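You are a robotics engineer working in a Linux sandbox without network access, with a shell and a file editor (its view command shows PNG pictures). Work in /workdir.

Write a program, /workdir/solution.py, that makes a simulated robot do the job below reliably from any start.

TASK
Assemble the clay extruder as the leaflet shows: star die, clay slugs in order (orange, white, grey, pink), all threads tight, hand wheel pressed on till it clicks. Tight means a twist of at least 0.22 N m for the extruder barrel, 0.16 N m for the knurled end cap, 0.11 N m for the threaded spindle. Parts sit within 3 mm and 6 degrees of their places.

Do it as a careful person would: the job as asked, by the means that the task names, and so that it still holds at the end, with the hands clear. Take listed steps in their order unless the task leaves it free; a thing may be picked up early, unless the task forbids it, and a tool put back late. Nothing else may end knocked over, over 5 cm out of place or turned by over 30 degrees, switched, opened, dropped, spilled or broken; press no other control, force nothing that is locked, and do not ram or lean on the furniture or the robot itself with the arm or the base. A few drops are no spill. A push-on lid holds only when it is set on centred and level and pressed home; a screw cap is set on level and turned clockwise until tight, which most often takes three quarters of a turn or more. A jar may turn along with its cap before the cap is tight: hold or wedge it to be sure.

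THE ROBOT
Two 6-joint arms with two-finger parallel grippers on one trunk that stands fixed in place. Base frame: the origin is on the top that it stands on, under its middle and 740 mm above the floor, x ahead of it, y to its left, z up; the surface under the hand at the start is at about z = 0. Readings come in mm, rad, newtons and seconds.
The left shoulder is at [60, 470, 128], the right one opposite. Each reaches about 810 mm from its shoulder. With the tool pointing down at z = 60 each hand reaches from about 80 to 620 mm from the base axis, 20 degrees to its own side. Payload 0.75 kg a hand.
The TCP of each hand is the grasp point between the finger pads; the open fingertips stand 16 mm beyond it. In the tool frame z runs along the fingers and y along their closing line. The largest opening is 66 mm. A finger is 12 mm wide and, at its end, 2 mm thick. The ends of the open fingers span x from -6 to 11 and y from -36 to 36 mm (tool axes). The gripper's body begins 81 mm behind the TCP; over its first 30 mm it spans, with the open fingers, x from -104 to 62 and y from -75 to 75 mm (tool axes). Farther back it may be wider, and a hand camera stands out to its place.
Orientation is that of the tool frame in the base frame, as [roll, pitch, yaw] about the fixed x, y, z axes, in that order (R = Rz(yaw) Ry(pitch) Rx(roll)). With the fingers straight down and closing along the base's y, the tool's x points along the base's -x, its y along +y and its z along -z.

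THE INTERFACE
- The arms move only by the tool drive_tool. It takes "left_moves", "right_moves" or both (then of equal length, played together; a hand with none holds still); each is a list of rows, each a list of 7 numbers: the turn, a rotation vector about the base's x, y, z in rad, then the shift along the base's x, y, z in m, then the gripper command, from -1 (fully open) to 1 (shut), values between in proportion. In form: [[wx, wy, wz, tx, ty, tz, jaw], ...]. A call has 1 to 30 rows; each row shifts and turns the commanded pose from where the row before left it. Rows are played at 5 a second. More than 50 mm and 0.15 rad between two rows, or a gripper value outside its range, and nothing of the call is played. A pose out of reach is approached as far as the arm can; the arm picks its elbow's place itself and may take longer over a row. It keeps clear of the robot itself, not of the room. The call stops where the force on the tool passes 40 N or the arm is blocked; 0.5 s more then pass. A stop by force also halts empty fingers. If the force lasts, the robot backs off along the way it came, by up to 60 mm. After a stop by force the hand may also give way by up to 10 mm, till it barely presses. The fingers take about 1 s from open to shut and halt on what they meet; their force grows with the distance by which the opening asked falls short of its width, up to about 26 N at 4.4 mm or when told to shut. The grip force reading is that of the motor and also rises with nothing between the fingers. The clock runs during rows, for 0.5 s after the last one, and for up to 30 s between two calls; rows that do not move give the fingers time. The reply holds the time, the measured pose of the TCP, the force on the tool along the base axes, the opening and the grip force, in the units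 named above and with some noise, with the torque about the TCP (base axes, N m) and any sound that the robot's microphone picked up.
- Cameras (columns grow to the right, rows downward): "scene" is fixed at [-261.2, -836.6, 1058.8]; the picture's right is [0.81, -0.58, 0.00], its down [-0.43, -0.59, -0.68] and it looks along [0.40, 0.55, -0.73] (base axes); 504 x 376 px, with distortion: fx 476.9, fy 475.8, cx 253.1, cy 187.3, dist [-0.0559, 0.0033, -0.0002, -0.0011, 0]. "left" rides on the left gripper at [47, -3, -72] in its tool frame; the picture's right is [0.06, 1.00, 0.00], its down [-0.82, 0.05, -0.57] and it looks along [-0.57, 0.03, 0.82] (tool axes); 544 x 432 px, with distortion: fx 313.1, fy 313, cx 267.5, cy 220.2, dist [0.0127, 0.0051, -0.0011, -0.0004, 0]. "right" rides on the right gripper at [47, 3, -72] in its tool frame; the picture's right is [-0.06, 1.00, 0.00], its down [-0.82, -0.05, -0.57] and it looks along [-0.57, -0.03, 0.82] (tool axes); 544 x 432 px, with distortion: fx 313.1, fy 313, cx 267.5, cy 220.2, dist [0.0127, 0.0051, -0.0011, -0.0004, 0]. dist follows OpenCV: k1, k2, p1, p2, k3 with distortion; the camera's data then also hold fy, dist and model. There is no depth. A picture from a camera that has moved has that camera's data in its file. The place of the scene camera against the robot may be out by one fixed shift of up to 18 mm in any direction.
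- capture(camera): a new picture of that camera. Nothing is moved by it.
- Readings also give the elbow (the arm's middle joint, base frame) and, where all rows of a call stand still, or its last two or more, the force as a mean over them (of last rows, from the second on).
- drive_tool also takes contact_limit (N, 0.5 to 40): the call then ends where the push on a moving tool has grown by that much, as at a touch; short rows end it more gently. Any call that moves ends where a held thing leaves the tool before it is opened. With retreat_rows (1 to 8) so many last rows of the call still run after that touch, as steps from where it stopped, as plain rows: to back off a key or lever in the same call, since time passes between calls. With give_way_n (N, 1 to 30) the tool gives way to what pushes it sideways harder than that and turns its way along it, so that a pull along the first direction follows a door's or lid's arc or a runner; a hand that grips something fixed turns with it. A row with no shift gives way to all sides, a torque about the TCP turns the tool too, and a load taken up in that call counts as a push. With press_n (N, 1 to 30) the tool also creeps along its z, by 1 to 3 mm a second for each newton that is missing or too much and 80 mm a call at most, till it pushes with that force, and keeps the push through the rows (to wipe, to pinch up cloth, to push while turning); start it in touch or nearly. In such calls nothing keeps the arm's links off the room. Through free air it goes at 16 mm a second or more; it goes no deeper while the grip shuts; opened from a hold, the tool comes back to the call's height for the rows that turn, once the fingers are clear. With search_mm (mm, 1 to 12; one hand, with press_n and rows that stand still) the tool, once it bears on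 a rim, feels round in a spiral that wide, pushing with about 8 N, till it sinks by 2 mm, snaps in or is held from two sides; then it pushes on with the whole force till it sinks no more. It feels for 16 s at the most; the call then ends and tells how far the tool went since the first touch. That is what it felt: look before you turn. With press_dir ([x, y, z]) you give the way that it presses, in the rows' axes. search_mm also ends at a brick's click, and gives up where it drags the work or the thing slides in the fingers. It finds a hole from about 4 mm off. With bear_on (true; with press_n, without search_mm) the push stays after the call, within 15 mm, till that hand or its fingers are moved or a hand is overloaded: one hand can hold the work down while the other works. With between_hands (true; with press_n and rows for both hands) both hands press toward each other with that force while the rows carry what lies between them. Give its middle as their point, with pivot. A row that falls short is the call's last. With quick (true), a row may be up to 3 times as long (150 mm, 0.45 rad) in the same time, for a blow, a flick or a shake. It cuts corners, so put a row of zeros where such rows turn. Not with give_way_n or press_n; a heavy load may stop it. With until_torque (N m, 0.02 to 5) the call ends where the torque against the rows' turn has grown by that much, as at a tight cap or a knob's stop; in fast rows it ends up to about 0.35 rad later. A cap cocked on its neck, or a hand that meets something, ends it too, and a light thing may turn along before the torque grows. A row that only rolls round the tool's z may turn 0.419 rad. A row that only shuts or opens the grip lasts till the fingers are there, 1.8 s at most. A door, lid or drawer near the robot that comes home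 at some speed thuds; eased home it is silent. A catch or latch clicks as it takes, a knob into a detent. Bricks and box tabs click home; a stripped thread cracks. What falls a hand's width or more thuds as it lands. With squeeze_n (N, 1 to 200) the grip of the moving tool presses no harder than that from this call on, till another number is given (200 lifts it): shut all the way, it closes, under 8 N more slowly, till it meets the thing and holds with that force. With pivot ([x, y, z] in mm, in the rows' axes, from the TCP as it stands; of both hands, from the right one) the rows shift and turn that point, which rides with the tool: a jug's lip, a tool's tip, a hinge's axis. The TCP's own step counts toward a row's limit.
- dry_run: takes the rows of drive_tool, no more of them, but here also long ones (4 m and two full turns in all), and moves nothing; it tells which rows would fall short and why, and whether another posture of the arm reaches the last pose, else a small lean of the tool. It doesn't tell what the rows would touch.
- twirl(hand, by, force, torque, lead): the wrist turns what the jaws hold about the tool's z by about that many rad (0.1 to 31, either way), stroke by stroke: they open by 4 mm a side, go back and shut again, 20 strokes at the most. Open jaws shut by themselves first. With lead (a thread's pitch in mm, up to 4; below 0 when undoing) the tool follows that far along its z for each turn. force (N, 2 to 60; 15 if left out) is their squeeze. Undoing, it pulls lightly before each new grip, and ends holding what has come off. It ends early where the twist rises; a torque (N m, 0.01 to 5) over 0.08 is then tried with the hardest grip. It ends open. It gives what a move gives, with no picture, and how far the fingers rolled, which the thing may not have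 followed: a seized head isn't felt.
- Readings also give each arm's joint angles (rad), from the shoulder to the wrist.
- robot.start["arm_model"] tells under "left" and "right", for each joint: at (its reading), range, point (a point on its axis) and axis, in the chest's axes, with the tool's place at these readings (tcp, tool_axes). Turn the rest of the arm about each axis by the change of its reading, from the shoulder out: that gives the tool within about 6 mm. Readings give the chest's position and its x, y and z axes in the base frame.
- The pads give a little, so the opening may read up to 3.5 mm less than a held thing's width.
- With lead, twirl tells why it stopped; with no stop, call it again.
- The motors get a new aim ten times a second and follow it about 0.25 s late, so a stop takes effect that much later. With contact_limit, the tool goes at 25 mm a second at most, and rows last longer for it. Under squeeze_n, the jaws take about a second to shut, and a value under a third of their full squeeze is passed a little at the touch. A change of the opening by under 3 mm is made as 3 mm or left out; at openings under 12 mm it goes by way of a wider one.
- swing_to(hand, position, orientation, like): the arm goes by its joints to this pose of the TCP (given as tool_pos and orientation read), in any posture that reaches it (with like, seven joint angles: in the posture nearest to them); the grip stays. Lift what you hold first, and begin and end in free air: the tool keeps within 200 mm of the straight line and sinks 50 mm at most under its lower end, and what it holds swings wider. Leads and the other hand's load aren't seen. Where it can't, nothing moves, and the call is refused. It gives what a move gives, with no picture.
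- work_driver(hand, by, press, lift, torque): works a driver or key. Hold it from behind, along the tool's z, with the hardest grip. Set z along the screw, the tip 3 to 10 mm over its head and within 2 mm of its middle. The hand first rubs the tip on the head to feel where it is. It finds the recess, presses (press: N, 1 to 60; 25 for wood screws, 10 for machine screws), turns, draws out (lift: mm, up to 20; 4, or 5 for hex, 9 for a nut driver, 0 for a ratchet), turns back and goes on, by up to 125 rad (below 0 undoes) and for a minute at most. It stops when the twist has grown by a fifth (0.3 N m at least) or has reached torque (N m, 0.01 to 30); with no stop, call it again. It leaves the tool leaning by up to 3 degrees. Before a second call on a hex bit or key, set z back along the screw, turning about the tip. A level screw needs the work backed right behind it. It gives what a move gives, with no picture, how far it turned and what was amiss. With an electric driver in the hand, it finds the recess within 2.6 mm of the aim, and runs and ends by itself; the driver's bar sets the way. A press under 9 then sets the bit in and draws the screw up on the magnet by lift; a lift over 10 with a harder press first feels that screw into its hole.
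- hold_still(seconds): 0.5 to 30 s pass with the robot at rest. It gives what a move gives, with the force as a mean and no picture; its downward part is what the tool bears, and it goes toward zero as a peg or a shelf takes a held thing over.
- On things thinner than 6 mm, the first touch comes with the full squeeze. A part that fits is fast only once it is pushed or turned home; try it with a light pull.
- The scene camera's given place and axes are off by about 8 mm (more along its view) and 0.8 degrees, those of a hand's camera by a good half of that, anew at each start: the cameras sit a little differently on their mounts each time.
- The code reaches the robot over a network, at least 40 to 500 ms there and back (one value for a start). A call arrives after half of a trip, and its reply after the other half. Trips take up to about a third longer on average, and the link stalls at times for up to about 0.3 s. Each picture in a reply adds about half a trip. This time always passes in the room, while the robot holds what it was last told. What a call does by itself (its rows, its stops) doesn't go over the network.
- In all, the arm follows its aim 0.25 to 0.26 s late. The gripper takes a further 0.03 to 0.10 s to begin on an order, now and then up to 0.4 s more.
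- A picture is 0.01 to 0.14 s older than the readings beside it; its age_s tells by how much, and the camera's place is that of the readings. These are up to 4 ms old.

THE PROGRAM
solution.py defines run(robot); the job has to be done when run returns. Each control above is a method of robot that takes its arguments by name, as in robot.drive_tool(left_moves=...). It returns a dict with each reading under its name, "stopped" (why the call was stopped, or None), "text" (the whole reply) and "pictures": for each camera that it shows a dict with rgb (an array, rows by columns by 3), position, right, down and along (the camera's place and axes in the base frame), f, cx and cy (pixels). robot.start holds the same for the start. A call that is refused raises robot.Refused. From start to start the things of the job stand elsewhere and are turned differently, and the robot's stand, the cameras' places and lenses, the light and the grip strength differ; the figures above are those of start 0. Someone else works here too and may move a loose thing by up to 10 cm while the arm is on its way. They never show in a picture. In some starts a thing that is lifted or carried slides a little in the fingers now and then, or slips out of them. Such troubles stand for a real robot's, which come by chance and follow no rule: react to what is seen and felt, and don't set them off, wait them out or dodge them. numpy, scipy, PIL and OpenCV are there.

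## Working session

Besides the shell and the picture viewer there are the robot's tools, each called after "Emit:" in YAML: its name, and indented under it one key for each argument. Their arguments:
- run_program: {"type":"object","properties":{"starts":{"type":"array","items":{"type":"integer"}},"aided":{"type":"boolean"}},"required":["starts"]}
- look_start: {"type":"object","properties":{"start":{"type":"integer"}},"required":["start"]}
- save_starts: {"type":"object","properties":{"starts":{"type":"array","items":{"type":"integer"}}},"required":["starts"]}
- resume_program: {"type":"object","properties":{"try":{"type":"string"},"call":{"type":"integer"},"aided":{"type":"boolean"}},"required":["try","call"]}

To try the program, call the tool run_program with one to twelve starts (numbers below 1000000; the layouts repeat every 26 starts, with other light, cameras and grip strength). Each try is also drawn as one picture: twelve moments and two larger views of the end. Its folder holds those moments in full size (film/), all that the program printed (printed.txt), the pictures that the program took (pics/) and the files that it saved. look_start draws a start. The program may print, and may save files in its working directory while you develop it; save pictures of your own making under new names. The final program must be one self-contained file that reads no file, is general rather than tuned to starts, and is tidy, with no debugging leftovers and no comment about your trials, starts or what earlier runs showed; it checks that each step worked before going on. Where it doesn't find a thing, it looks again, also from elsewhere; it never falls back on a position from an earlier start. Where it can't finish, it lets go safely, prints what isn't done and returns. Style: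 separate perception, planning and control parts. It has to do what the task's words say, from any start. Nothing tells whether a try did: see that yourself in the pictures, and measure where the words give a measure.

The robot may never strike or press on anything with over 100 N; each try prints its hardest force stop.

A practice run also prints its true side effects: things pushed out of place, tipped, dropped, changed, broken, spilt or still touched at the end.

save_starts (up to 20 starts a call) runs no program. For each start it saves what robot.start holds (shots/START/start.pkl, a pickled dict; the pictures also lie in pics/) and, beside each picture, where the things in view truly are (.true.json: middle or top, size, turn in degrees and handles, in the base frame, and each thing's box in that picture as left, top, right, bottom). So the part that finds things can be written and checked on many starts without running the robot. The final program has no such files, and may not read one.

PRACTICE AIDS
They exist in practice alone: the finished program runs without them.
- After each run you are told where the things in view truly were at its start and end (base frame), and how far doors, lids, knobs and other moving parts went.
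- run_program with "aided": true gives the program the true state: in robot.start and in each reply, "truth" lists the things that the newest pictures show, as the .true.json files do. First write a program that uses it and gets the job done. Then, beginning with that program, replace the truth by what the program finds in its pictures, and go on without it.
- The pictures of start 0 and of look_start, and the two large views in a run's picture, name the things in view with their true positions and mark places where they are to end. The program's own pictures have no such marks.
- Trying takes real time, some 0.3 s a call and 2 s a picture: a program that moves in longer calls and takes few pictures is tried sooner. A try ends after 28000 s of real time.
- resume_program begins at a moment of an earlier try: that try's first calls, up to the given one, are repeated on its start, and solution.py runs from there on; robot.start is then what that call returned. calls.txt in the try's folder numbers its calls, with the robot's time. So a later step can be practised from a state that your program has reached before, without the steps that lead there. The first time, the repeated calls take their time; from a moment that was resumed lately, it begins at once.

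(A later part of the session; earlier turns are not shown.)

```bash
cd /workdir/dev; cat src/50_find* src/55_measure*
```

```text
# ======================================================================================
# Perception: colours
# ======================================================================================

TINTS = {"stand": "green", "block": "pine", "holder": "blue", "cap": "blue", "star die": "gold", "orange slug": "orange",
         "pink slug": "pink", "wheel": "dark", "square die": "dark", "piston": "dark", "white slug": "pale",
         "grey slug": "pale", "barrel": "steel", "spindle": "steel"}  # the easiest to find come first
PALE_SLUGS = ("white slug", "grey slug")
MAP_STEP = 2.5
MAP_RANGE = (30, 700), (-560, 520)


def ramp(x, low, high):
    return np.clip((x - low) / (high - low), 0, 1)


def against_wood(view):
    """Redness, blueness and lightness of each pixel, as logarithms against the wood about it."""
    if view.colours is None:
        r, g, b = cv2.split(np.log(view.smooth + 6))
        red, blue = r - g, b - g
        warm = (red > 0.08) & (blue < -0.15) & (view.open_area > 0)
        if warm.any():
            red, blue = red - np.median(red[warm]), blue - np.median(blue[warm])
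        wood = (np.hypot(red, blue) < 0.06) * view.open_area.astype(np.float32) + 1e-4
        total, count = (cv2.GaussianBlur(cv2.resize(a, None, fx=1 / 8, fy=1 / 8, interpolation=cv2.INTER_AREA), (0, 0), 6)
                        for a in (g * wood, wood))
        view.colours = cv2.merge([red, blue, g - cv2.resize(total / count, g.shape[::-1])])
    return view.colours


def share_of(tint, colours):
    """How much some colours have of a tint, from 0 to 1."""
    red, blue, light = np.moveaxis(colours, -1, 0)
    cool, green = blue - red, ramp(-red - blue, 0.08, 0.18) * ramp(-red, 0.26, 0.36)
    neutral = ramp(cool, 0.85, 0.7) * (1 - green)
    plain = neutral * ramp(cool, 0.25, 0.42) * ramp(red, -0.04, -0.13)
    return {
        "green": lambda: green,
        "blue": lambda: ramp(cool, 0.7, 0.95) * (1 - green),
        "pink": lambda: ramp(red + blue, 0.17, 0.28) * ramp(blue, 0.2, 0.3) * ramp(cool, 0.7, 0.6),
        "orange": lambda: ramp(red + 0.4 * blue, 0.05, 0.14) * ramp(blue, 0.25, 0.17),
        "gold": lambda: np.maximum(ramp(blue, -0.1, -0.25),
                                   0.7 * ramp(light, 0.2, 0.35) * ramp(red, -0.08, -0.15) * ramp(red + blue, 0.12, 0.02)),
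        "dark": lambda: plain * ramp(light, 0.03, -0.12),
        "pale": lambda: plain * ramp(light, -0.08, 0.06),
        "steel": lambda: neutral * ramp(cool, 0.1, 0.35),
        "pine": lambda: ramp(light, 0.15, 0.35) * ramp(np.abs(blue), 0.2, 0.1),
        "shade": lambda: ramp(light, -0.2, -0.5),
        "odd": lambda: np.maximum(ramp(np.hypot(red, blue), 0.12, 0.25) * ramp(light, 0.1, -0.05),
                                  ramp(np.hypot(red, blue), 0.3, 0.4)),
    }[tint]()


def looks(name, T):
    """The shape and the tint by which a thing is known. An upright barrel mirrors the table, but for its mouth."""
    if name == "barrel" and tilt_of(T) < 30 * DEG:
        return BARREL_MOUTH, "shade"
    return SHAPES[name], TINTS[name]


def silhouette(shape, T, view):
    mask = np.zeros(view.open_area.shape, np.uint8)
    for solid in shape:
        corners = apply(T, solid.corners)
        if ((corners - view.eye) @ view.camera[:3, 2]).min() < 15:
            corners = np.vstack([corners, apply(T, solid.edges[:, :3])])
            corners = corners[(corners - view.eye) @ view.camera[:3, 2] > 15]
        if len(corners) > 2:
            cv2.fillConvexPoly(mask, cv2.convexHull(np.round(view.project(corners, distorted=False)).astype(np.int32)), 1)
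    return mask


def unexplained(scene, view):
    """The pixels that show neither the robot nor any of the things that have been found."""
    covered = sum(silhouette(shape, T, view) for shape, T in scene.bodies())
    return view.open_area * (cv2.dilate(covered, np.ones((5, 5))) == 0)


def tint_contrast(name, T, views):
    """How much more of its tint there is within a thing's outline than in a band about it."""
    (shape, tint), sums = looks(name, T), np.zeros((2, 2))
    for view in views:
        mask = silhouette(shape, T, view)
        for row, area in zip(sums, (cv2.erode(mask, np.ones((3, 3))), cv2.dilate(mask, np.ones((15, 15))) - mask)):
            values = share_of(tint, against_wood(view)[(area & view.open_area) > 0])
            row += values.sum(), len(values)
    inside, outside = sums[:, 0] / np.maximum(sums[:, 1], 1)
    return inside - 0.7 * outside


def exposures(views):
    """How bright each picture is against the others (as a logarithm), from the wood that they share."""
    grid = ground_grid((100, 520), (-440, 440), 8.0, BOARD[2]).reshape(-1, 3)
    logs = np.full((len(views), len(grid)), np.nan)
    for row, view in zip(logs, views):
        uv = view.project(grid)
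        green, off_wood = sample(view.smooth, uv)[:, 1], np.hypot(*sample(against_wood(view), uv).T[:2])
        good = view.shows(uv) & (green < 240) & (off_wood < 0.15) & (np.linalg.norm(grid - view.eye, axis=1) < 450)
        row[good] = np.log(green[good] + 6)
    each, rows = np.eye(len(views)), [np.r_[np.ones(len(views)), 0]]
    for i, j in itertools.combinations(range(len(views)), 2):
        steps = (logs[i] - logs[j])[np.isfinite(logs[i] - logs[j])]
        if len(steps) > 30:
            rows.append(np.sqrt(len(steps)) * np.r_[each[i] - each[j], np.median(steps)])
    return dict(zip(views, np.linalg.lstsq(np.array(rows)[:, :-1], np.array(rows)[:, -1], rcond=None)[0]))


def slug_top(T):
    return apply(T, 8 * UP) + np.vstack([ring(radius, 8, 12) for radius in (3, 6)])


def lightness(T, exposure):
    """How light a slug's upper side is, against the wood about it and in itself."""
    clear, burnt = [], []
    for view in best_views(list(exposure), "white slug", T, 8):
        uv = view.project(slug_top(T))
        if view.shows(uv).all():
            green = np.median(sample(view.smooth, uv)[:, 1])
            value = np.median(sample(against_wood(view), uv)[:, 2]) + 2 * (np.log(green + 6) - exposure[view])
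            (clear if green < 246 else burnt).append(value)
    return np.median(clear) if clear else max(burnt, default=0.0) + 0.3


def tint_from_above(views, masks, tint, z):
    """A map of the table with a tint's mean over all views at one height, and the views' weight."""
    grid = ground_grid(*MAP_RANGE, MAP_STEP, z)
    total, weights = np.zeros((2, *grid.shape[:2]), np.float32)
    for view, mask in zip(views, masks):
        uv = view.project(grid).astype(np.float32)
        weight = cv2.remap(mask, uv, None, cv2.INTER_NEAREST) * ramp(np.linalg.norm(grid - view.eye, axis=-1), 600, 250)
        seen = weight > 0
        total[seen] += weight[seen] * share_of(tint, cv2.remap(against_wood(view), uv, None, cv2.INTER_LINEAR)[seen])
        weights += weight
    return grid, total / (weights + 0.05), weights


# ======================================================================================
# Perception: finding the things
# ======================================================================================


def about_middle(name, middle, R):
    return pose(middle, R) @ pose([0, 0, -height_of(name) / 2])


def resting(name, point, R, level):
    """The pose of a thing that is turned by R and touches a level, with its middle over a point."""
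    T = about_middle(name, [*point[:2], 0], R)
    lowest = min(apply(T, solid.corners)[:, 2].min() for solid in SHAPES[name])
    return shifted(T, (level - min(lowest, T[2, 3])) * UP)


def lying(yaw, name=None):
    return rot_z(yaw * DEG) @ rot_y((83.5 if name == "spindle" else 90) * DEG)


def outlines_from_above(name):
    """Sets of orientations in which a thing may rest and looks alike from above, each with the height to look at."""
    if name == "barrel":
        return [([lying(yaw) for yaw in range(0, 180, 6)], 26), ([np.eye(3)], 102)]
    if name == "spindle":
        return [([lying(yaw, name) for yaw in range(0, 360, 5)], 18)]
    turns = [rot_z(yaw * DEG) for yaw in range(0, {"stand": 180, "block": 90}.get(name, 1), 10)]
    return [(turns, {"block": 50, "holder": 36, "star die": 14, "square die": 16}.get(name, 23))]


def footprint(name, R):
    """A filter that answers to a thing's outline from above, with nothing like it about."""
    outlines = [apply(about_middle(name, [0, 0, 0], R), solid.corners)[:, :2] / MAP_STEP for solid in SHAPES[name]]
    half = int(max(np.abs(o).max() for o in outlines)) + 7
    mask = np.zeros((2 * half + 1,) * 2, np.uint8)
    for outline in outlines:
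        cv2.fillConvexPoly(mask, cv2.convexHull(np.round(outline[:, ::-1] + half).astype(np.int32)), 1)
    band = cv2.dilate(mask, np.ones((11, 11))) - cv2.dilate(mask, np.ones((3, 3)))
    return (mask / mask.sum() - band / band.sum()).astype(np.float32)


def within_reach(points):
    """Which points of the table lie where a hand can get to."""
    x, y = points[..., 0], np.abs(points[..., 1])
    return (np.hypot(x - 60, y - 470) < 720) & (np.hypot(x, y) > 85) & (x < 645) & (y < 525) & ((x > 180) | (y < 345))


def guesses(scene, name, map_of):
    """Rough poses where the maps of the table show something like a thing."""
    for turns, height in outlines_from_above(name):
        grid, votes, _ = map_of(looks(name, pose(R=turns[0]))[1], height)
        answers = np.array([cv2.filter2D(votes, -1, footprint(name, R)) for R in turns])
        best = answers.max(0) * within_reach(grid)
        peaks = np.argwhere((best == cv2.dilate(best, np.ones((13, 13)))) & (best > max(0.12, 0.35 * best.max())))
        for row, col in sorted(peaks, key=lambda p: -best[tuple(p)])[:6]:
            point = grid[row, col].astype(float)
            yield resting(name, point, turns[answers[:, row, col].argmax()], scene.level(point, name))
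    if name == "spindle" and "block" in scene.poses:
        yield pose(apply(scene.poses["block"], BLOCK_FLOOR * UP))


def attitudes(scene, name, T, slack):
    """The ways in which a thing may rest near a guess: a pose, how far off it may be, and how likely it is."""
    middle, width = apply(T, [0, 0, height_of(name) / 2]), 2 * max(solid.high[0] for solid in SHAPES[name])
    level, at_edge = scene.level(middle, name), abs(scene.inside_board(middle)) < width / 2 + 3
    if name not in PARTS:
        yield T, (slack, slack, 0.5, 0, 0, 1.3 * slack * (name != "square die")), 1.0
    elif name in ("barrel", "spindle"):
        upright = tilt_of(T) < 30 * DEG
        yield T, (slack, slack, 0.5, 0, 0, 0) if upright else (2.2 * slack, slack, 0.6 * slack, 0, 0.8 * slack, 4), 1.0
    else:
        for z in {level, 0.0, BOARD[2]} if at_edge else {level}:
            yield resting(name, middle, np.eye(3), z), (slack, slack, 0.5, 0, 0, 0), 1.0
        for slope in (20, 31, 42) if at_edge else ():
            R = turn_onto(np.array([1.0, 0, 0]), scene.off_board(middle)) @ rot_y(slope * DEG)
            yield resting(name, middle, R, 0.0), (slack, slack, 0.7, 1.5, 5, 0), 0.96
        for yaw in range(0, 180, 30) if name in SLUGS else ():
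            yield resting(name, middle, lying(yaw), level), (slack, slack, 1, 0, 0, 15), 0.85


def best_views(views, name, T, count=5):
    """The views that show most of a thing from nearest by."""
    points = apply(T, np.vstack([solid.corners for solid in SHAPES[name]]))

    def merit(view):
        return view.shows(view.project(points)).mean() / np.linalg.norm(points.mean(0) - view.eye)
    return sorted((v for v in views if merit(v) > 0), key=merit, reverse=True)[:count]


def refine(scene, name, guess, views, slack):
    """Fits a thing that rests within slack mm of a guess: its pose and how well it fits (0 to 1)."""
    middle = apply(guess, [0, 0, height_of(name) / 2])
    views, fits = best_views(views, name, guess), []
    others = [(SHAPES[n], T) for n, T in scene.poses.items()
              if n not in (name, "board") and np.linalg.norm(T[:2, 3] - middle[:2]) < 130]
    for T, spread, likely in attitudes(scene, name, guess, slack):
        about = pose(apply(T, [0, 0, height_of(name) / 2]), rot_z(math.atan2(T[1, 2], T[0, 2])))
        T, support = fit_shape(SHAPES[name], T, views, spread, others, about, TINTS[name])
        fits.append((support * likely, len(fits), T))
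    support, _, T = max(fits)
    return T, support * float(ramp(tint_contrast(name, T, views), 0.0, 0.45))


def find_board(specks, views):
    """The board's pose, roughly from the heights of the table's specks, then from its edges."""
    high = specks[:, 2] > BOARD[2] / 2
    centres = ground_grid((250, 450), (-150, 150), 4.0, 0.0).reshape(-1, 3).astype(float)
    wrong = (np.all(np.abs(specks[:, :2] - centres[:, None, :2]) < BOARD[:2] / 2, axis=2) != high).sum(1)
    return fit_shape(SHAPES["board"], pose(centres[wrong <= wrong.min() + 2].mean(0)), views, (10, 16, 0, 0, 0, 2))[0]


def find_leaflet(views):
    """The leaflet's pose, from the wide pale face behind the board; None if it isn't seen."""
    grid, votes, _ = tint_from_above(views, [view.open_area for view in views], "pale", 3.0)
    width, depth = int(420 / MAP_STEP), int(25 / MAP_STEP)
    step = np.full((2 * depth + 1, width + 2 * depth + 1), -1.0, np.float32)
    step[depth:, depth:-depth] = 1
    answer = cv2.filter2D(votes, -1, step / (width * depth))
    row, col = np.unravel_index(answer.argmax(), answer.shape)
    if answer[row, col] < 0.2:
        return None
    return fit_shape(SHAPES["leaflet"], pose([*grid[row, col, :2], 0]), views, (6, 10, 0, 0, 0, 3))[0]


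def find_group(scene, views, names):
    """Finds things of one tint, the best fits first."""
    masks = [unexplained(scene, view) for view in views]
    map_of = cache(partial(tint_from_above, views, masks))
    fits = [(name, *refine(scene, name, T, views, 5)) for name in names for T in guesses(scene, name, map_of)]
    scene.fits = getattr(scene, 'fits', []) + fits  #DEV
    for name, T, quality in sorted(fits, key=lambda fit: -fit[2]):
        middle = apply(T, [0, 0, height_of(name) / 2])
        ruled_out = any(n == name and np.linalg.norm(middle - place) < 15 for n, place in scene.ruled_out)
        if quality > 0.33 and name not in scene.poses and not ruled_out and scene.gaps(np.r_[middle, 0][None])[0] > 3:
            scene.poses[name] = T
            scene.quality[name] = quality  #DEV


def find_things(scene, views, names):
    """Looks for these things in the views and enters those that it finds in the scene."""
    if "stand" in names and scene.assembled:
        bare = Scene()
        bare.poses["board"] = scene.poses["board"]
        find_group(bare, views, ["stand"])
        scene.move("stand", bare.poses.get("stand", scene.poses["stand"]))
        names = [name for name in names if name != "stand"]
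    for name in names:
        scene.poses.pop(name, None)
    for _, group in itertools.groupby((n for n in TINTS if n in names), key=lambda n: (TINTS[n], n == "spindle")):
        find_group(scene, views, list(group))
    if set(PALE_SLUGS) <= set(names):  # they can be told apart only side by side
        found = [scene.poses.pop(name) for name in PALE_SLUGS if name in scene.poses]
        if len(found) == 2:
            scene.lights = [lightness(T, exposures(views)) / 3 for T in found]  #DEV
            scene.poses.update(zip(PALE_SLUGS, sorted(found, key=partial(lightness, exposure=exposures(views)), reverse=True)))


def find_clutter(scene, views):
    """Points on whatever else stands on the table."""
    grid, votes, weights = tint_from_above(views, [unexplained(scene, view) for view in views], "odd", 30.0)
    solid = cv2.morphologyEx(((votes > 0.75) & (weights > 0.5)).astype(np.uint8), cv2.MORPH_OPEN, np.ones((7, 7)))
    points = grid[::4, ::4][solid[::4, ::4] > 0].astype(float)
    points = np.array([p for p in points if scene.gaps(np.r_[p, 0][None])[0] > 15]).reshape(-1, 3)
    return np.vstack([points + [0, 0, rise] for rise in (-15, 10, 35)])


# ======================================================================================
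# Perception: measuring from close by
# ======================================================================================


def turn_to_corners(T, views):
    """The holder's pose with its x axis on a corner of the hexagon, whose tips shine beside the tube."""
    shine = np.zeros(60)
    for view in views:
        points = apply(T, ring(22.6, 16, 360))
        uv = view.project(points)
        facing = (unit(view.eye - points) * unit(points - apply(T, [0, 0, 16]))).sum(1) > 0.05
        white = sample(view.smooth, uv).min(1)
        peaks = (white - np.maximum(np.roll(white, 12), np.roll(white, -12))) * facing * view.shows(uv)
        shine += np.maximum(peaks, 0).reshape(6, 60).sum(0)
    shine = sum(np.roll(shine, k) * (5 - abs(k)) for k in range(-4, 5))
    L('  shine', shine.max(), np.median(shine), shine.argmax())  #DEV
    return T @ pose(R=rot_z(shine.argmax() * DEG))


def fit_mounted(scene, name, view, spread, others=()):
    """Fits the stand, the block or a part of the extruder about its known pose."""
    others = [*others, *((SHAPES[n], scene.poses[n]) for n in ("stand", *scene.assembled) if n != name)]
    return fit_shape(SHAPES[name], scene.poses[name], [view], spread, others)


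def height_in_tube(scene, name, view):
    """How far above its seat a part lies in its tube, by the size of the dark gap about its face; None if not seen."""
    logs, radius = np.log(view.smooth.max(2) + 10), SHAPES[name][0].high[0] - (2.2 if name in SLUGS else 0.4)
    offsets = np.array(list(itertools.product(*[np.arange(-2, 2.1, 0.5)] * 2, np.arange(-24, 24.1))))
    faces = apply(scene.seat(name), height_of(name) * UP) + offsets[:, None]
    inner, gap, outer = (sample(logs, view.project(faces + ring(radius + r, 0, 24))) for r in (-1.2, 0.6, 2.6))
    clarity = (np.clip(inner - gap, -0.5, 0.5) + 0.5 * np.clip(outer - gap, -0.5, 0.3)).mean(1)
    L('  in tube', name, offsets[clarity.argmax()], '%.2f' % clarity.max())  #DEV
    return offsets[clarity.argmax(), 2] if clarity.max() > 0.12 else None


def fit_held(name, held, view):
    """A held part's pose in the tool frame and how well it fits; it may have slid since it was last seen."""
    pads = view.tool @ pose([PAD_X, 0, 8])
    near, far = (fit_shape(SHAPES[name], view.tool @ held, [view], spread, about=pads)
                 for spread in ((2, 0.5, 1, 2, 2, 2), (4, 0.5, 5, 2, 10, 2)))
    L('    fits %.2f %.2f' % (near[1], far[1]), P(inverse(view.tool) @ far[0]))  #DEV
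    T, support = far if far[1] > near[1] + 0.08 else near
    return inverse(view.tool) @ T, support
```

```bash
cd /workdir/dev; cat src/60_plan*
```

```text
# ======================================================================================
# Planning: room to move
# ======================================================================================

HOVER = 55.0  # the hand looks at a thing from so far back along its approach
MOST_LEAN = 58 * DEG
POST = [cylinder(53, 0, 72), cylinder(36, 72, 132), Solid(np.vstack([ring(25, 120), ring(25, 580) - [170, 0, 0]]))]
ARM_FOOT = [box((-105, 105), (-110, 110), (0, 15)), cylinder(70, 15, 170)]


def hand_spheres(opening):
    """Spheres (x, y, z, radius) that cover the fingers, gripper and camera, in the tool frame."""
    spheres = []
    for back in (0, 7, 15, 25, 37, 50, 65, 80):
        for x, y in itertools.product((-1.5 - 0.37 * back, PAD_X, 9 + 0.19 * back), (0.1 * back, 2 + 0.46 * back)):
            spheres += [(x, side * (opening / 2 + y), FINGERTIP - back, 0) for side in (1, -1)]
    spheres += itertools.product(np.linspace(-97, 55, 9), np.linspace(-68, 68, 8), (-88, -108), [11])
    spheres += [(50, -12, -80, 24), (50, 12, -80, 24), (0, 0, -140, 55), (0, 0, -190, 45)]
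    return np.array(spheres, float)


def load_spheres(name, held):
    """Points about a held part, in the tool frame."""
    part = PARTS[name]
    points = np.vstack([ring(part.width / 2, z, 8) for z in np.linspace(0, part.height, 2 + int(part.height / 25))])
    return np.c_[apply(held, points), np.zeros(len(points))]


class Scene:
    """Where the things are believed to be, and what else stands on the table."""

    def __init__(self):
        self.poses = {}
        self.clutter = np.zeros((0, 3))  # points on things that are no part of the job
        self.assembled = {}  # the parts that are on the stand, and how far above their seats
        self.reserved = np.zeros((0, 3))  # x, y and radius of discs where nothing is to be set down
        self.ruled_out = []  # names and places where the fingers found nothing
        self.quality = {}  #DEV

    def middle(self, name):
        return apply(self.poses[name], [0, 0, height_of(name) / 2])

    def top(self, name):
        return apply(self.poses[name], [0, 0, height_of(name)])

    def seat(self, name):
        return shifted(self.poses["stand"], PARTS[name].seat * UP)

    def mount(self, name, above=0.0):
        """Notes that a part is on the stand, so far above its seat."""
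        self.assembled[name] = above
        self.poses[name] = shifted(self.seat(name), above * UP)

    def move(self, name, T):
        """Notes a thing's new pose; the whole extruder goes with any of its parts."""
        if name in self.assembled:
            name, T = "stand", shifted(self.poses["stand"], (T - self.poses[name])[:3, 3] * [1, 1, 0])
        self.poses[name] = T
        for part, above in self.assembled.items():
            self.mount(part, above)

    def loose(self):
        return [name for name in TINTS if name not in self.assembled]

    def inside_board(self, point):
        """How far a point lies inside the board's outline."""
        return float((BOARD[:2] / 2 - np.abs(apply(inverse(self.poses["board"]), point)[..., :2])).min())

    def off_board(self, point):
        """The level direction that leads over the board's nearest edge."""
        local = apply(inverse(self.poses["board"]), point)[:2]
        axis = (BOARD[:2] / 2 - np.abs(local)).argmin()
        return self.poses["board"][:3, axis] * np.sign(local[axis])

    def level(self, point, name=None):
        """The height at which a thing rests over a point."""
        for under in ("stand", "block") if name in PARTS else ():
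            top = SHAPES[under][0].high
            if under in self.poses and np.all(np.abs(apply(inverse(self.poses[under]), point)[:2]) < top[:2]):
                return self.poses[under][2, 3] + top[2]
        return BOARD[2] if self.inside_board(point) > 0 else 0.0

    def bodies(self, ignore=()):
        things = [(SHAPES[name], T) for name, T in self.poses.items() if name not in (*ignore, "board")]
        return things + [(POST, pose())] + [(ARM_FOOT, pose([60, y, 0])) for y in (-470, 470)]

    def gaps(self, spheres, ignore=()):
        """The least distance of some spheres from the things, and from the table or board."""
        centres, radii = spheres[:, :3], spheres[:, 3]
        to_things = 50.0
        for shape, T in self.bodies(ignore):
            local = (centres - T[:3, 3]) @ T[:3, :3]
            for solid in shape:
                near = np.maximum(solid.low - local, local - solid.high).max(1) - radii < to_things
                if near.any():
                    to_things = min(to_things, (solid.distance(local[near]) - radii[near]).min())
        low = centres[:, 2] - radii < 100
        if len(self.clutter) and low.any():
            to_things = min(to_things, (cdist(centres[low], self.clutter).min(1) - radii[low]).min())
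        heights = centres[:, 2]
        if "board" in self.poses:
            heights = np.minimum(heights, SHAPES["board"][0].distance(apply(inverse(self.poses["board"]), centres)))
        return to_things, (heights - radii).min()

    def room(self, kin, q, spheres, ignore=()):
        """Gaps of an arm in some posture, with spheres that ride on its tool."""
        elbow, wrist, tool = kin.chain(q)
        forearm = np.c_[np.linspace(wrist, elbow, 8), np.full(8, 38.0)]
        return self.gaps(np.vstack([np.c_[apply(tool, spheres[:, :3]), spheres[:, 3]], forearm]), ignore)


def backed_off(T, distance):
    return shifted(T, -distance * T[:3, 2])


def raised(q, angle):
    """A posture with the arm swung up about the shoulder and the hand kept as it points."""
    return q + angle * np.array([0, -1, 0, 0, np.cos(q[3]), 0])


def plan_route(scene, kin, start, goal, spheres):
    """Postures that lead from start to goal through free air, with more room the farther from both."""
    def margin(q):
        return min(scene.room(kin, q, spheres))

    def free(path, wanted):
        for a, b in zip([start, *path], path):
            for q in np.linspace(a, b, 2 + int(np.abs(b - a) @ [500, 500, 400, 150, 200, 60] / 22))[1:]:
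                here = kin.tool(q)[:3, 3]
                needed = min(wanted, *(gap - 1 + wanted * np.linalg.norm(here - end) / 120 for end, gap in ends))
                if kin.ease(q) < min(0.0, kin.ease(start)) - 0.12 or margin(q) < needed:
                    return False
        return True

    def hub(q, radius, height):
        return kin.joints(kin.around_shoulder(q[0], radius, height))

    ends = [(kin.tool(q)[:3, 3], margin(q)) for q in (start, goal)]
    if ends[1][1] < 0:
        raise Trouble("there is no room for the hand where it has to go")
    lifts = sorted(itertools.product((0, 0.1, 0.22, 0.36), repeat=2), key=sum)
    paths = [[raised(start, a), raised(goal, b), goal] for a, b in lifts]
    for (radius, height), (a, b) in itertools.product(((260, 280), (200, 330), (300, 370)), lifts[::3]):
        paths.append([raised(start, a), hub(start, radius, height), hub(goal, radius, height), raised(goal, b), goal])
    for wanted, path in itertools.product((22, 8), paths):
        if free(path, wanted):
            return path
    raise Trouble("no free way was found for the hand")


def outlooks(scene, kin, point, distance=290.0):
    """Up to three tool poses from which a hand's camera sees a point and what lies about it."""
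    sight = kin.mount[:3, 3] + distance * unit(np.array([-0.4, 0, 1]))
    spheres = hand_spheres(FULL_OPENING)
    for turn in (0, 50, -50):
        for lean in (-15, 0, 15, 30):
            R = pointing_down(kin.bearing(point)[0] + turn * DEG, lean * DEG)
            T = pose(point - R @ sight, R)
            if kin.reaches(T) and min(scene.room(kin, kin.joints(T), spheres)) > 15:
                yield T
                break


# ======================================================================================
# Planning: grasps and places
# ======================================================================================

SPINS = np.arange(0, 360, 15) * DEG


@dataclass
class Grasp:
    kin: Kinematics
    tool: np.ndarray  # in the base frame
    held: np.ndarray  # the part in the tool frame
    opening: float


def opening_for(name, spare=16):
    return min(PARTS[name].width + spare, FULL_OPENING)


def hold_from_above(name, x=PAD_X / 2):
    return pose([x, 0, FINGERTIP + PARTS[name].tips], rot_y(np.pi))


def held_squarely(name, held):
    miss = np.abs(held - hold_from_above(name))[:3, 3]
    return angle_between(held[:3, 2], -UP) < 6 * DEG and miss[0] < 4.5 and miss[2] < 3


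def holds(name):
    """Ways to hold a part: its pose in the tool frame and how poor the hold is."""
    yield hold_from_above(name), 0.0
    for slant in np.array([12, 22, 32, 45, 55, 65, 78, 90, 125, 135, 145]) * DEG:
        for way, (rank, height), depth in itertools.product((1, -1), enumerate(PARTS[name].side_holds), (5, 10, 13)):
            held = pose([PAD_X, 0, depth], rot_y(np.pi + way * slant)) @ pose([0, 0, -height])
            yield held, 0.3 * rank + 0.1 * (depth - 5)


def lean_of(tool):
    return angle_between(tool[:3, 2], -UP)


def strain(kin, q):
    """How awkward a posture is."""
    return 0.25 * abs(q[5]) + 0.4 * abs(q[3]) + 3 * max(0.0, 0.25 - kin.ease(q))


def least_gap(scene, kin, tool, spheres, ignore, back):
    """The least gap while the hand comes in along a line, or None where that cannot be done."""
    least = 50.0
    for share in (0, 0.35, 1):
        q = kin.joints(shifted(tool, share * back))
        if kin.ease(q) <= 0:
            return None
        to_things, to_table = scene.room(kin, q, spheres, ignore)
        if to_things < 3 or to_table < 1.5:
            return None
        least = min(least, to_things)
    return least


def find_grasps(scene, kins, name, ways):
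    """Yields the grasps with which these arms can take a part in some of its holds, the best first."""
    part, queue = PARTS[name], []
    ends = [scene.poses[name]]
    if part.either_way_up and tilt_of(ends[0]) > 50 * DEG:
        ends.append(ends[0] @ pose([0, 0, part.height], rot_y(np.pi)))
    hands = {opening: hand_spheres(opening) for opening in (opening_for(name, 24), opening_for(name, 12))}
    spun_ends = [T @ pose(R=rot_z(spin * DEG)) for T in ends for spin in range(0, 360, 12)]
    for held, poor in ways:
        for tool in np.array(spun_ends) @ inverse(held):
            for kin in kins if lean_of(tool) < MOST_LEAN else ():
                q = kin.joints(tool)
                for opening in hands if kin.ease(q) > 0 else ():
                    cost = poor + lean_of(tool) + 3 * abs(tool[2, 1]) + strain(kin, q) + 0.05 * (max(hands) - opening)
                    heapq.heappush(queue, (cost, len(queue), False, Grasp(kin, tool, held, opening)))
    while queue:
        cost, number, checked, grasp = heapq.heappop(queue)
        if checked:
            yield grasp
            continue
        gap = least_gap(scene, grasp.kin, grasp.tool, hands[grasp.opening], [name], -HOVER * grasp.tool[:3, 2])
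        if gap is not None:
            heapq.heappush(queue, (cost + 0.15 * max(0.0, 12 - gap), number, True, grasp))


def stands_in_block(scene, name):
    return "block" in scene.poses and np.linalg.norm(scene.poses[name][:3, 3] - scene.poses["block"][:3, 3]) < 15


def ready_grasp(scene, kin, name):
    """A grasp with which an arm can take a part straight to the extruder; None if there is none."""
    if tilt_of(scene.poses[name]) > 6 * DEG:
        return None
    return next(find_grasps(scene, [kin], name, [(hold_from_above(name), 0.0)]), None)


def plan_release(scene, kin, name, held, places, ignore=(), rise=30.0):
    """Of some places for a held part, the one that the hand gets to best; None if there is none."""
    spheres = hand_spheres(opening_for(name))
    options = [(place, place @ inverse(held), kin.joints(place @ inverse(held))) for place in places]
    for place, tool, _ in sorted((o for o in options if kin.ease(o[2]) > 0), key=lambda o: strain(kin, o[2])):
        if all(least_gap(scene, kin, tool, spheres, [name, *ignore], back) for back in (rise * UP, -35 * tool[:3, 2])):
            return place
    return None


def at_rest(name, held, attitude):
    """A held part "standing", "lying" or "as held" on the ground at the origin, with the hand as upright as can be."""
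    R = pointing_down(0) @ held[:3, :3]
    lying = unit(R[:, 2] * [1, 1, 0]) + 0.11 * UP * (name == "spindle")
    axis = {"standing": UP, "lying": lying, "as held": R[:, 2]}[attitude]
    T = pose(R=turn_onto(R[:, 2], axis) @ R) @ pose([0, 0, -height_of(name) / 2])
    lowest = min(apply(T, solid.corners)[:, 2].min() for solid in SHAPES[name])
    return shifted(T, -min(lowest, T[2, 3]) * UP)


def free_spots(scene, name, radius, kins):
    """Level places on the board or table with room for a part, the handiest for these arms first."""
    spots = []
    for x, y in itertools.product(np.arange(110, 480, 20.0), np.arange(-440, 450, 20.0)):
        point = np.array([x, y, scene.level([x, y, 0])])
        far = [kin.bearing(point)[1] for kin in kins]
        if max(far) < 600 and abs(scene.inside_board(point)) > radius + 14:
            gap = min([scene.gaps(np.array([[x, y, point[2] + 8, radius]]), [name])[0],
                       *(np.linalg.norm(scene.reserved[:, :2] - point[:2], axis=1) - scene.reserved[:, 2] - radius)])
            if gap > 16:
                cost = sum(max(0.0, r - 470) + max(0.0, 300 - r) + 0.05 * r for r in far)
                spots.append((cost + 2 * max(0.0, 45 - gap) + max(0.0, 190 - x), len(spots), point))
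    return [point for *_, point in sorted(spots)]


def plan_place(scene, kin, name, held, fitter, attitude):
    """Where an arm can set a held part down so that the fitting arm can go on with it; None if nowhere."""
    part, rest = PARTS[name], at_rest(name, held, attitude)
    tool, spheres = rest @ inverse(held), hand_spheres(opening_for(name))
    drop = max(0.0, 1.6 - (apply(tool, spheres[:, :3])[:, 2] - spheres[:, 3]).min())
    if lean_of(tool) > MOST_LEAN or (drop > 2.5 and attitude != "as held"):
        return None
    if attitude == "standing" and name == "spindle":
        foot = apply(scene.poses["block"], BLOCK_FLOOR * UP)
        return plan_release(scene, kin, name, held, [pose(foot, rot_z(s)) @ rest for s in SPINS], rise=70.0)
    radius = part.width / 2 if attitude == "standing" else max(part.width, part.height) / 2
    for point in free_spots(scene, name, radius, (kin, fitter))[:25]:
        places = [pose(point + drop * UP, rot_z(spin)) @ rest for spin in SPINS]
        if attitude == "lying":  # a part that lies with its foot away from the shoulder is the easiest to stand up
            places = [T for T in places if angle_between(T[:3, 2], (fitter.shoulder - point) * [1, 1, 0]) < 50 * DEG]
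        place = plan_release(scene, kin, name, held, places)
        stood = [pose(point, rot_z(spin)) for spin in SPINS]
        if place is not None and (attitude != "standing" or
                                  plan_release(scene, fitter, name, hold_from_above(name), stood, rise=HOVER) is not None):
            return place
    return None


def plan_relay(scene, kins, fitter, name):
    """A grasp by which a part can be stood up for the fitting arm, or else be laid down for it."""
    for attitude in ("standing", "lying"):
        ways = [way for way in holds(name) if lean_of(at_rest(name, way[0], attitude) @ inverse(way[0])) < MOST_LEAN]
        tried = set()
        for grasp in find_grasps(scene, kins, name, ways):
            key = grasp.kin.mirror, grasp.held.tobytes()
            if key not in tried:
                tried.add(key)
                if plan_place(scene, grasp.kin, name, grasp.held, fitter, attitude) is not None:
                    return grasp
    raise Trouble(f"no hand can take the {name} where it lies")


def plan_side_look(scene, kin, tool, spheres):
    """A tool pose above and beside this one, from where the camera sees past what is held."""
    for rise, aside in ((25, 45), (25, -45), (45, 45), (45, -45)):
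        T = shifted(tool, rise * UP + tool[:3, :3] @ [-5, aside, 0])
        if kin.ease(kin.joints(T)) > -0.05 and min(scene.room(kin, kin.joints(T), spheres)) > 10:
            return T
    raise Trouble("there is no room to look at where the part goes")


def plan_peek(kin, point, yaw):
    """A tool pose whose camera looks straight down into an opening."""
    R = pointing_down(yaw, -20 * DEG)
    return pose(point + 95 * UP - R @ kin.mount[:3, 3], R)


# ======================================================================================
# Planning: the stand's place
# ======================================================================================

BUILD_REACH = 450.0  # up to here from its shoulder, an arm gets upright over the whole extruder
BLOCK_ROOM = 135.0  # the hand needs so much between extruder and block
POCKET_PLAY = 12.0  # shut fingers go so far in the stand's pocket before they push


def can_build(scene, kin, point, margin=0.0):
    return (280 + margin < kin.bearing(point)[1] < BUILD_REACH - margin and point[0] > 200
            and np.linalg.norm(point[:2] - scene.poses["block"][:2, 3]) > BLOCK_ROOM + margin)


def plan_slide(scene, kin):
    """Where to slide the stand so that an arm can build on it, and the parts that are in the way."""
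    stand = scene.poses["stand"]
    plate = apply(stand, SHAPES["stand"][0].corners[::2])
    outlines = {name: apply(T, np.vstack([solid.edges[::3, :3] for solid in SHAPES[name]]))
                for name, T in scene.poses.items() if name not in ("stand", "board", *scene.assembled)}
    outlines["clutter"] = np.vstack([scene.clutter, ring(55, 0)])
    options = []
    for x, y in itertools.product(np.arange(200, 480, 10.0), np.arange(-440, 450, 10.0)):
        goal = np.array([x, y, stand[2, 3]])
        there = plate + goal - stand[:3, 3]
        if can_build(scene, kin, goal, 15) and scene.inside_board(there) > -5:
            sides = ConvexHull(np.vstack([plate, there])[:, :2]).equations
            gaps = {name: (points[:, :2] @ sides[:, :2].T + sides[:, 2]).max(1).min() for name, points in outlines.items()}
            in_way = [name for name in PARTS if gaps.get(name, np.inf) < 15]
            fixed = min(gap for name, gap in gaps.items() if name not in PARTS)
            cost = (len(in_way) + np.linalg.norm(goal - stand[:3, 3]) / 200 + max(0.0, kin.bearing(goal)[1] - 400) / 50
                    + max(0.0, 30 - fixed) / 10 + max(0.0, 10 - scene.inside_board(there)) / 10)
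            if fixed > 10:
                options.append((cost, len(options), goal, sorted(in_way, key=gaps.get, reverse=True)))
    if not options:
        raise Trouble("there is no place within reach that the stand can be slid to")
    return min(options)[2:]


def plan_push(scene, kins, goal):
    """An arm and tool poses that push the stand towards a goal, with shut fingers in its pocket."""
    start = scene.top("stand")
    way = (goal - start) * [1, 1, 0]
    spheres, best = hand_spheres(0), (0.0, None, None)
    for kin, turn in itertools.product(kins, (0, 30, -30, 60, -60, 180)):
        axes = pointing_down(math.atan2(way[1], way[0]) + turn * DEG)
        first, share = pose(start + 3 * UP, axes), 0.0
        if least_gap(scene, kin, first, spheres, ["stand"], HOVER * UP):
            while share < 1 and least_gap(scene, kin, shifted(first, (share + 0.125) * way + 25 * unit(way)), spheres, ["stand"], HOVER * UP):
                share += 0.125
        if share > best[0]:
            best = share, kin, first
    share, kin, first = best
    if kin is None:
        raise Trouble("no hand gets to the stand")
    return kin, first, share * way
```

```bash
cd /workdir/dev; cat src/70_arm* src/80_job*
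```

```text
# ======================================================================================
# Control: one arm
# ======================================================================================

# How far a joint's aim must lead it, at least, before friction lets it go.
DEAD_BAND = np.array([0.21, 0.40, 0.26, 0.075, 0.075, 0.2]) * DEG
# How far the joints hang below their aims under the arm's weight.
SAG = np.array([0, 0.75, 0.4, 0, 0, 0]) * DEG


class Arm:
    """Moves one arm in calibrated coordinates and makes up for its joints' friction."""

    def __init__(self, robot, side):
        self.robot, self.side = robot, side
        self.kin = Kinematics(side, robot.start)
        self.jaw = -1.0
        self.load, self.held = None, None  # the name of what it holds, and its pose in the tool frame
        self.lead = np.zeros(6)  # where each joint's aim lies within its dead band
        self.take(robot.start)

    def take(self, reply):
        self.reply = reply
        R = Rotation.from_euler("xyz", reply[self.side + "_orientation"]).as_matrix()
        read = np.delete(reply[self.side + "_joint angles"], 2)
        from_pose = self.kin.joints(pose(reply[self.side + "_tool_pos"], R))
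        agree = from_pose is not None and np.abs(from_pose - read).max() < 0.02
        self.read_joints = from_pose if agree else read

    @property
    def joints(self):
        return self.read_joints + self.kin.offsets

    @property
    def tool(self):
        return self.kin.tool(self.joints)

    @property
    def carried(self):
        """The pose of the held part."""
        return self.tool @ self.held

    @property
    def opening(self):
        return self.reply[self.side + "_gripper_width"]

    @property
    def twist(self):
        """The torque that holds against a clockwise turn."""
        return self.reply[self.side + "_moment"][2]

    def send(self, rows, **options):
        """Plays rows; tells whether a stop that was asked for ended them."""
        rows = [[*map(float, row), float(self.jaw)] for row in rows]
        self.take(self.robot.drive_tool(**{self.side + "_moves": rows}, **options))
        if self.load and (self.opening < PARTS[self.load].width / 2 or "left the tool" in str(self.reply["stopped"])):
            name, self.load = self.load, None
            raise Trouble(f"the {name} slipped out of the {self.side} hand")
        if self.reply["stopped"] and not {"until_torque", "contact_limit"} & set(options):
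            raise Trouble(self.reply["stopped"])
        return bool(self.reply["stopped"])

    def still(self, count=1, **options):
        return self.send(np.zeros((count, 6)), **options)

    def set_jaw(self, opening):
        self.jaw = 1 - 2 * min(opening, FULL_OPENING) / FULL_OPENING

    def grip(self, opening, **options):
        self.set_jaw(opening)
        self.still(2, **options)

    def play(self, moves, rest=0, **options):
        """Plays a row for each joint move (all counted from here), then rest rows that stand still."""
        moves = np.vstack([np.zeros(6), moves])
        poses = [self.kin.tool(q) for q in self.read_joints + self.lead - SAG + moves]
        rows = []
        for a, b, step in zip(poses, poses[1:], np.diff(moves, axis=0)):
            turn, shift = vec_rot(b[:3, :3] @ a[:3, :3].T), (b[:3, 3] - a[:3, 3]) / 1000
            parts = 1 + int(max(np.linalg.norm(turn) / (0.149 if step[:5].any() else 0.41), np.linalg.norm(shift) / 0.049))
            rows += [np.r_[turn, shift] / parts] * parts
            self.lead = np.clip(self.lead + step, -DEAD_BAND, DEAD_BAND)
        rows += [np.zeros(6)] * rest
        return any(self.send(rows[i:i + 30], **options) for i in range(0, len(rows), 30))

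    def follow(self, path, pace=45.0, rest=0, **options):
        """Runs along a list of postures, starting and ending gently; pace is mm a row."""
        corners = np.array([self.joints, *path])
        dense = [corners[0]]
        for a, b in zip(corners, corners[1:]):
            dense.extend(np.linspace(a, b, 2 + int(np.abs(b - a).max() / 0.03))[1:])
        poses = np.array([self.kin.tool(q) for q in dense])
        shifts = np.linalg.norm(np.diff(poses[:, :3, 3], axis=0), axis=1)
        turns = np.linalg.norm(vec_rot(poses[1:, :3, :3] @ poses[:-1, :3, :3].transpose(0, 2, 1)), axis=1)
        effort = np.r_[0, np.cumsum(np.maximum(shifts / pace, turns / 0.135) + 1e-9)]
        steps = np.arange(int(effort[-1]) + 3)
        speeds = np.minimum(1, 0.45 * (1 + np.minimum(steps, steps[::-1])))
        marks = np.cumsum(speeds) / speeds.sum() * effort[-1]
        moves = np.array([np.interp(marks, effort, q) for q in np.transpose(dense)]).T - corners[0]
        lead, leads = self.lead, []
        for step in np.diff(moves, axis=0, prepend=0):
            lead = np.clip(lead + step * 6, -DEAD_BAND, DEAD_BAND)
            leads.append(lead - self.lead)
        return self.play(moves + leads, rest, **options)

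    def posture(self, T):
        q = self.kin.joints(T)
        if q is None or np.any(q < self.kin.limits[:, 0]) or np.any(q > self.kin.limits[:, 1]):
            raise Trouble(f"the {self.side} arm cannot reach {np.round(T[:3, 3])}")
        return q

    def glide(self, T, pace=20.0, **options):
        """Moves in a straight line."""
        return self.follow([self.posture(step) for step in between(self.tool, T, 15.0)], pace, **options)

    def settle(self, T, within=0.5, way=None, tries=4):
        """Brings the TCP, or the foot of what is held, to its place in T, from behind or from a given way.

        Joints that slide slowly stop where they should, so each try is a short stroke of them all.
        """
        goal, point = self.posture(T), self.held[:3, 3] if self.load else np.zeros(3)
        stroke = self.posture(backed_off(T, 8) if way is None else shifted(T, 8 * way)) - goal
        way = np.where(stroke < 0, -1, 1)
        stroke = way * np.maximum(np.abs(stroke), 3 * DEAD_BAND + 0.5 * DEG)
        for attempt in range(tries):
            end = goal - self.joints - way * DEAD_BAND - self.lead
            self.play([(end + stroke) / 2, *np.linspace(end + stroke, end, 10)], rest=1)
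            miss = apply(T, point) - apply(self.tool, point)
            L('    settle', self.side, attempt, miss, np.degrees(goal - self.joints), -way)  #DEV
            if np.hypot(*miss[:2]) < within and abs(miss[2]) < 0.6 + within:
                break
            if attempt and np.linalg.norm(miss) > 4:
                raise Trouble(f"something holds the {self.side} hand {np.linalg.norm(miss):.0f} mm off its place")

    def roll(self, to, step=0.4, rest=1, **options):
        """Rolls the wrist alone to an angle. The other joints slip to their aims meanwhile."""
        by = to - self.joints[5]
        stopped = self.play(np.linspace(0, [0, 0, 0, 0, 0, by], 2 + int(abs(by) / step))[1:], rest, **options)
        if abs(by) > 2:
            self.lead[:5] = 0
        return stopped

    def turn(self, by, step, rest=1, **options):
        """Turns what is held clockwise about the upright through its foot."""
        angles = np.linspace(0, -by, 2 + int(abs(by) / step))[1:]
        return self.play([self.posture(spun(self.tool, a, self.carried[:3, 3])) - self.joints for a in angles], rest, **options)

    def press(self, force, most=45.0):
        """Lets what is held sink under a light push until it rests, or has gone so far."""
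        start = height = self.tool[2, 3]
        for _ in range(8):
            self.still(8, press_n=force, press_dir=[0, 0, -1])
            height, before = self.tool[2, 3], height
            if before - height < 1 or start - height > most:
                break

    def look(self):
        picture = self.robot.capture(camera=self.side)["pictures"][self.side]
        return View(picture, self.kin, self.read_joints, self.opening)


# ======================================================================================
# Control: finding, taking and setting down
# ======================================================================================

# Where each hand looks at the table from: azimuth, radius, height, turn and lean.
SURVEY = [(0, 300, 250, 30, -15), (20, 300, 250, -30, -15), (20, 360, 250, 60, -30), (40, 420, 250, 60, -15),
          (40, 470, 250, 60, 0), (70, 300, 250, 30, -15), (70, 240, 250, 0, -15), (60, 360, 250, -60, -30)]


class Handling:
    """Both arms at work among the things on the table."""

    def __init__(self, robot):
        self.robot = robot  #DEV
        self.arms = {side: Arm(robot, side) for side in SIDES}
        self.fitter = self.arms["right"]
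        self.scene = Scene()
        self.surveys = 0
        self.just_found = None  # a thing that was looked for from close by and not touched since

    @property
    def kins(self):
        return [arm.kin for arm in self.arms.values()]

    def arm_of(self, kin):
        return next(arm for arm in self.arms.values() if arm.kin is kin)

    @staticmethod
    def spheres(arm):
        hand = hand_spheres(max(arm.opening, (1 - arm.jaw) * FULL_OPENING / 2))
        return np.vstack([hand, load_spheres(arm.load, arm.held)]) if arm.load else hand

    def route(self, arm, T, rest):
        arm.follow(plan_route(self.scene, arm.kin, arm.joints, arm.posture(T), self.spheres(arm)), rest=rest)

    def park(self, arm):
        T = arm.kin.around_shoulder(-5 * DEG, 260, 270)
        if np.linalg.norm(arm.tool[:3, 3] - T[:3, 3]) > 40:
            self.route(arm, T, 0)

    def travel(self, arm, T, rest=2):
        """Takes a hand through free air to a pose, with the other one out of the way."""
        for other in self.arms.values():
            if other is not arm:
                self.park(other)
        self.route(arm, T, rest)

    def views_from(self, arm, poses):
        arm.set_jaw(FULL_OPENING)
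        views = []
        for T in poses:
            if arm.kin.reaches(T) and min(self.scene.room(arm.kin, arm.posture(T), self.spheres(arm))) > 15:
                self.travel(arm, T)
                views.append(arm.look())
        return views

    def survey(self):
        """Pictures of the whole table, from other places each time."""
        swing = (0, 10, -10)[self.surveys % 3]
        self.surveys += 1
        return [view for arm in self.arms.values() for view in self.views_from(arm, [
            arm.kin.around_shoulder((azimuth + swing) * DEG, radius, height, (turn - 2 * swing) * DEG, lean * DEG)
            for azimuth, radius, height, turn, lean in SURVEY])]

    def get_bearings(self):
        """Calibrates the arms and finds all the things."""
        scene = self.scene = Scene()
        for arm in self.arms.values():
            arm.kin.forget_calibration()
        views = self.survey()
        keep_views(self, views, 'survey')  #DEV
        scene.poses["board"] = find_board(calibrate(views), views)
        leaflet = find_leaflet(views)
        if leaflet is not None:
            scene.poses["leaflet"] = leaflet
        self.look_for(scene.loose(), views)
        self.fitter = min(self.arms.values(), key=lambda arm: arm.kin.bearing(scene.middle("block"))[1])

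    def look_for(self, names, views):
        """Finds things in some views; for those that are missing it looks over the table again."""
        scene = self.scene
        for surveys_left in (2, 1, 0):
            find_things(scene, views, names)
            report(self, names)  #DEV
            if len(views) > 5:
                scene.clutter = find_clutter(scene, views)
            names = [name for name in names if name not in scene.poses and name != "square die"]
            if not names or not surveys_left:
                break
            if len(views) > 5:
                scene.ruled_out = []
            views = self.survey()
            keep_views(self, views, 'again')  #DEV
        if set(names) - set(PARTS):
            raise Trouble(f"the {' and the '.join(names)} cannot be seen")

    def look_near(self, name):
        """Looks for a thing about the place where it was last seen."""
        point = self.scene.middle(name)
        arm = min(self.arms.values(), key=lambda a: a.kin.bearing(point)[1])
        views = self.views_from(arm, list(outlooks(self.scene, arm.kin, point)))
        keep_views(self, views, 'near')  #DEV
        self.look_for([name], views)
        self.just_found = name

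    def close_look(self, arm, name, T):
        """A thing's pose as the hand sees it from just before it; None if it was elsewhere and had to be found anew."""
        view = arm.look()
        seen, quality = refine(self.scene, name, T, [view], 4)
        L('hover', name, arm.side, P(arm.tool), 'seen', P(seen), 'moved', (seen - T)[:3, 3], 'q %.2f' % quality, tr(self, name))  #DEV
        show(view, [(SHAPES[name], seen)], 'hover_' + name)  #DEV
        trusted, self.just_found = self.just_found == name, None
        if quality > 0.3:
            return seen
        if trusted and quality > 0.12:
            return T
        if trusted:
            self.scene.ruled_out.append((name, self.scene.middle(name)))
        self.look_near(name)
        return None

    def pick(self, name, grasp):
        """Takes a part and lifts it clear; False if it does not lie as the grasp was planned."""
        arm, scene, part = self.arm_of(grasp.kin), self.scene, PARTS[name]
        arm.set_jaw(grasp.opening)
        self.travel(arm, backed_off(grasp.tool, HOVER))
        planned = grasp.tool @ grasp.held
        T = self.close_look(arm, name, planned)
        if T is None:
            return False
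        scene.poses[name] = T = pose(T[:3, 3], turn_onto(planned[:3, 2], T[:3, 2]) @ planned[:3, :3])
        tool = T @ inverse(grasp.held)
        if np.linalg.norm((tool - grasp.tool)[:3, 3]) > 7 or angle_between(tool[:3, 2], grasp.tool[:3, 2]) > 8 * DEG:
            return False
        arm.glide(backed_off(tool, 12))
        arm.settle(tool, within=1.0)
        held = inverse(arm.tool) @ T
        arm.grip(0, squeeze_n=part.squeeze)
        L('  gripped', arm.opening, arm.reply[arm.side + '_grasp_force'], 'held', P(held), tr(self, name))  #DEV
        if abs(arm.opening + 0.8 - part.width) > 3:
            if arm.opening < 5:
                scene.ruled_out.append((name, scene.middle(name)))
            raise Trouble(f"the fingers closed to {arm.opening:.0f} mm, which is not the width of the {name}")
        lift = 75 if stands_in_block(scene, name) else 45
        arm.load, arm.held = name, held
        del scene.poses[name]
        arm.glide(shifted(arm.tool, lift * UP), rest=1)
        view = self.check_hold(arm)
        if name == "holder":
            arm.held = inverse(view.tool) @ turn_to_corners(view.tool @ arm.held, [view])
            L('  hex yaw %.1f' % (np.degrees(yaw_of(arm.carried)) % 60), tr(self, name))  #DEV
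        return True

    @staticmethod
    def check_hold(arm):
        """Measures how the part sits in the fingers, and returns the view."""
        view = arm.look()
        arm.held, support = fit_held(arm.load, arm.held, view)
        L('  in hand', P(arm.held), arm.held[:3, 2], '%.2f' % support, 'opening', arm.opening, 'at', P(arm.carried), tr(arm, arm.load))  #DEV
        show(view, [(SHAPES[arm.load], view.tool @ arm.held)], 'held_' + arm.load)  #DEV
        return view

    def release(self, arm, back=35):
        name, arm.load = arm.load, None
        self.scene.poses[name] = arm.tool @ arm.held
        arm.grip(opening_for(name))
        if back:
            arm.glide(backed_off(arm.tool, back))

    def aim(self, arm, base, turns):
        """Looks at a base from beside it: the pose, in one of some turns, that stands the held part on it."""
        scene, name = self.scene, arm.load
        place = plan_release(scene, arm.kin, name, arm.held, [pose(scene.top(base), R) for R in turns], [base])
        if place is None:
            raise Trouble(f"the hand cannot bring the {name} to the {base}")
        self.travel(arm, plan_side_look(scene, arm.kin, place @ inverse(arm.held), self.spheres(arm)))
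        view = self.check_hold(arm)
        load = [(SHAPES[name], view.tool @ arm.held)]
        T, support = fit_mounted(scene, base, view, (3, 3, 1, 0, 0, 2 * (base not in PARTS)), load)
        L('  aim', base, P(T), 'moved', (T - scene.poses[base])[:3, 3], '%.2f' % support, tr(self, base))  #DEV
        show(view, load + [(SHAPES[base], T)], 'aim_' + name)  #DEV
        if support < 0.2:
            raise Trouble(f"the {base} is not where it was")
        scene.move(base, T)
        return pose(apply(T, height_of(base) * UP), place[:3, :3])

    def lower(self, arm, place, height):
        """Brings the held part to some height over a place, with a last look at its hold on the way."""
        arm.glide(shifted(place, 12 * UP) @ inverse(arm.held), rest=1)
        self.check_hold(arm)
        arm.settle(shifted(place, height * UP) @ inverse(arm.held), way=UP)
        L('  lowered', rd(arm))  #DEV

    def set_down(self, arm):
        """Puts the held part where the fitting arm can go on with it, standing if that can be done."""
        scene, name = self.scene, arm.load
        for attitude in ("standing", "lying", "as held"):
            place = plan_place(scene, arm.kin, name, arm.held, self.fitter.kin, attitude)
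            if place is not None:
                break
        else:
            raise Trouble(f"there is no free place to set the {name} down")
        L('set down', name, attitude, P(place), P(place @ inverse(arm.held)))  #DEV
        if name == "spindle" and attitude == "standing":
            self.lower(arm, self.aim(arm, "block", [place[:3, :3]]), 3)
            arm.press(3)
            L('  pressed', P(arm.carried), rd(arm))  #DEV
            if arm.carried[2, 3] > place[2, 3] + 8:
                raise Trouble("the spindle does not go into the block")
            place = pose([*scene.poses["block"][:2, 3], place[2, 3]], place[:3, :3])
        else:
            self.travel(arm, shifted(place, 30 * UP) @ inverse(arm.held))
            self.check_hold(arm)
            arm.glide(shifted(place, 10 * UP) @ inverse(arm.held))
            arm.settle(shifted(place, 0.7 * UP) @ inverse(arm.held), within=2.0, way=UP)
            place = shifted(place, (arm.carried - place)[:3, 3] * [1, 1, 0])
        self.release(arm)
        scene.poses[name] = place

    def relay(self, name):
        """Moves a part to a better place."""
        grasp = plan_relay(self.scene, self.kins, self.fitter.kin, name)
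        L('relay', name, 'tool', P(grasp.tool), 'held', P(grasp.held), grasp.opening)  #DEV
        if self.pick(name, grasp):
            self.set_down(self.arm_of(grasp.kin))

    def fetch(self, name):
        """Gets a part into the fitting hand, held squarely from above."""
        for _ in range(8):
            if name not in self.scene.poses:
                raise Trouble(f"the {name} cannot be seen")
            grasp = ready_grasp(self.scene, self.fitter.kin, name)
            if grasp is None:
                self.relay(name)
            elif self.pick(name, grasp):
                if held_squarely(name, self.fitter.held):
                    return
                self.set_down(self.fitter)
        raise Trouble(f"the {name} could not be taken squarely")

    def let_go(self):
        """Sets down what is held and takes the hands clear."""
        for arm in self.arms.values():
            if not arm.load:
                arm.grip(max(arm.opening + 16, 30) if arm.opening > 5 else 0)
            if min(self.scene.room(arm.kin, arm.joints, self.spheres(arm))) < 15:
                arm.glide(shifted(arm.tool, 55 * UP), rest=1)
            if arm.load:
                self.check_hold(arm)
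                self.set_down(arm)
            self.park(arm)
```

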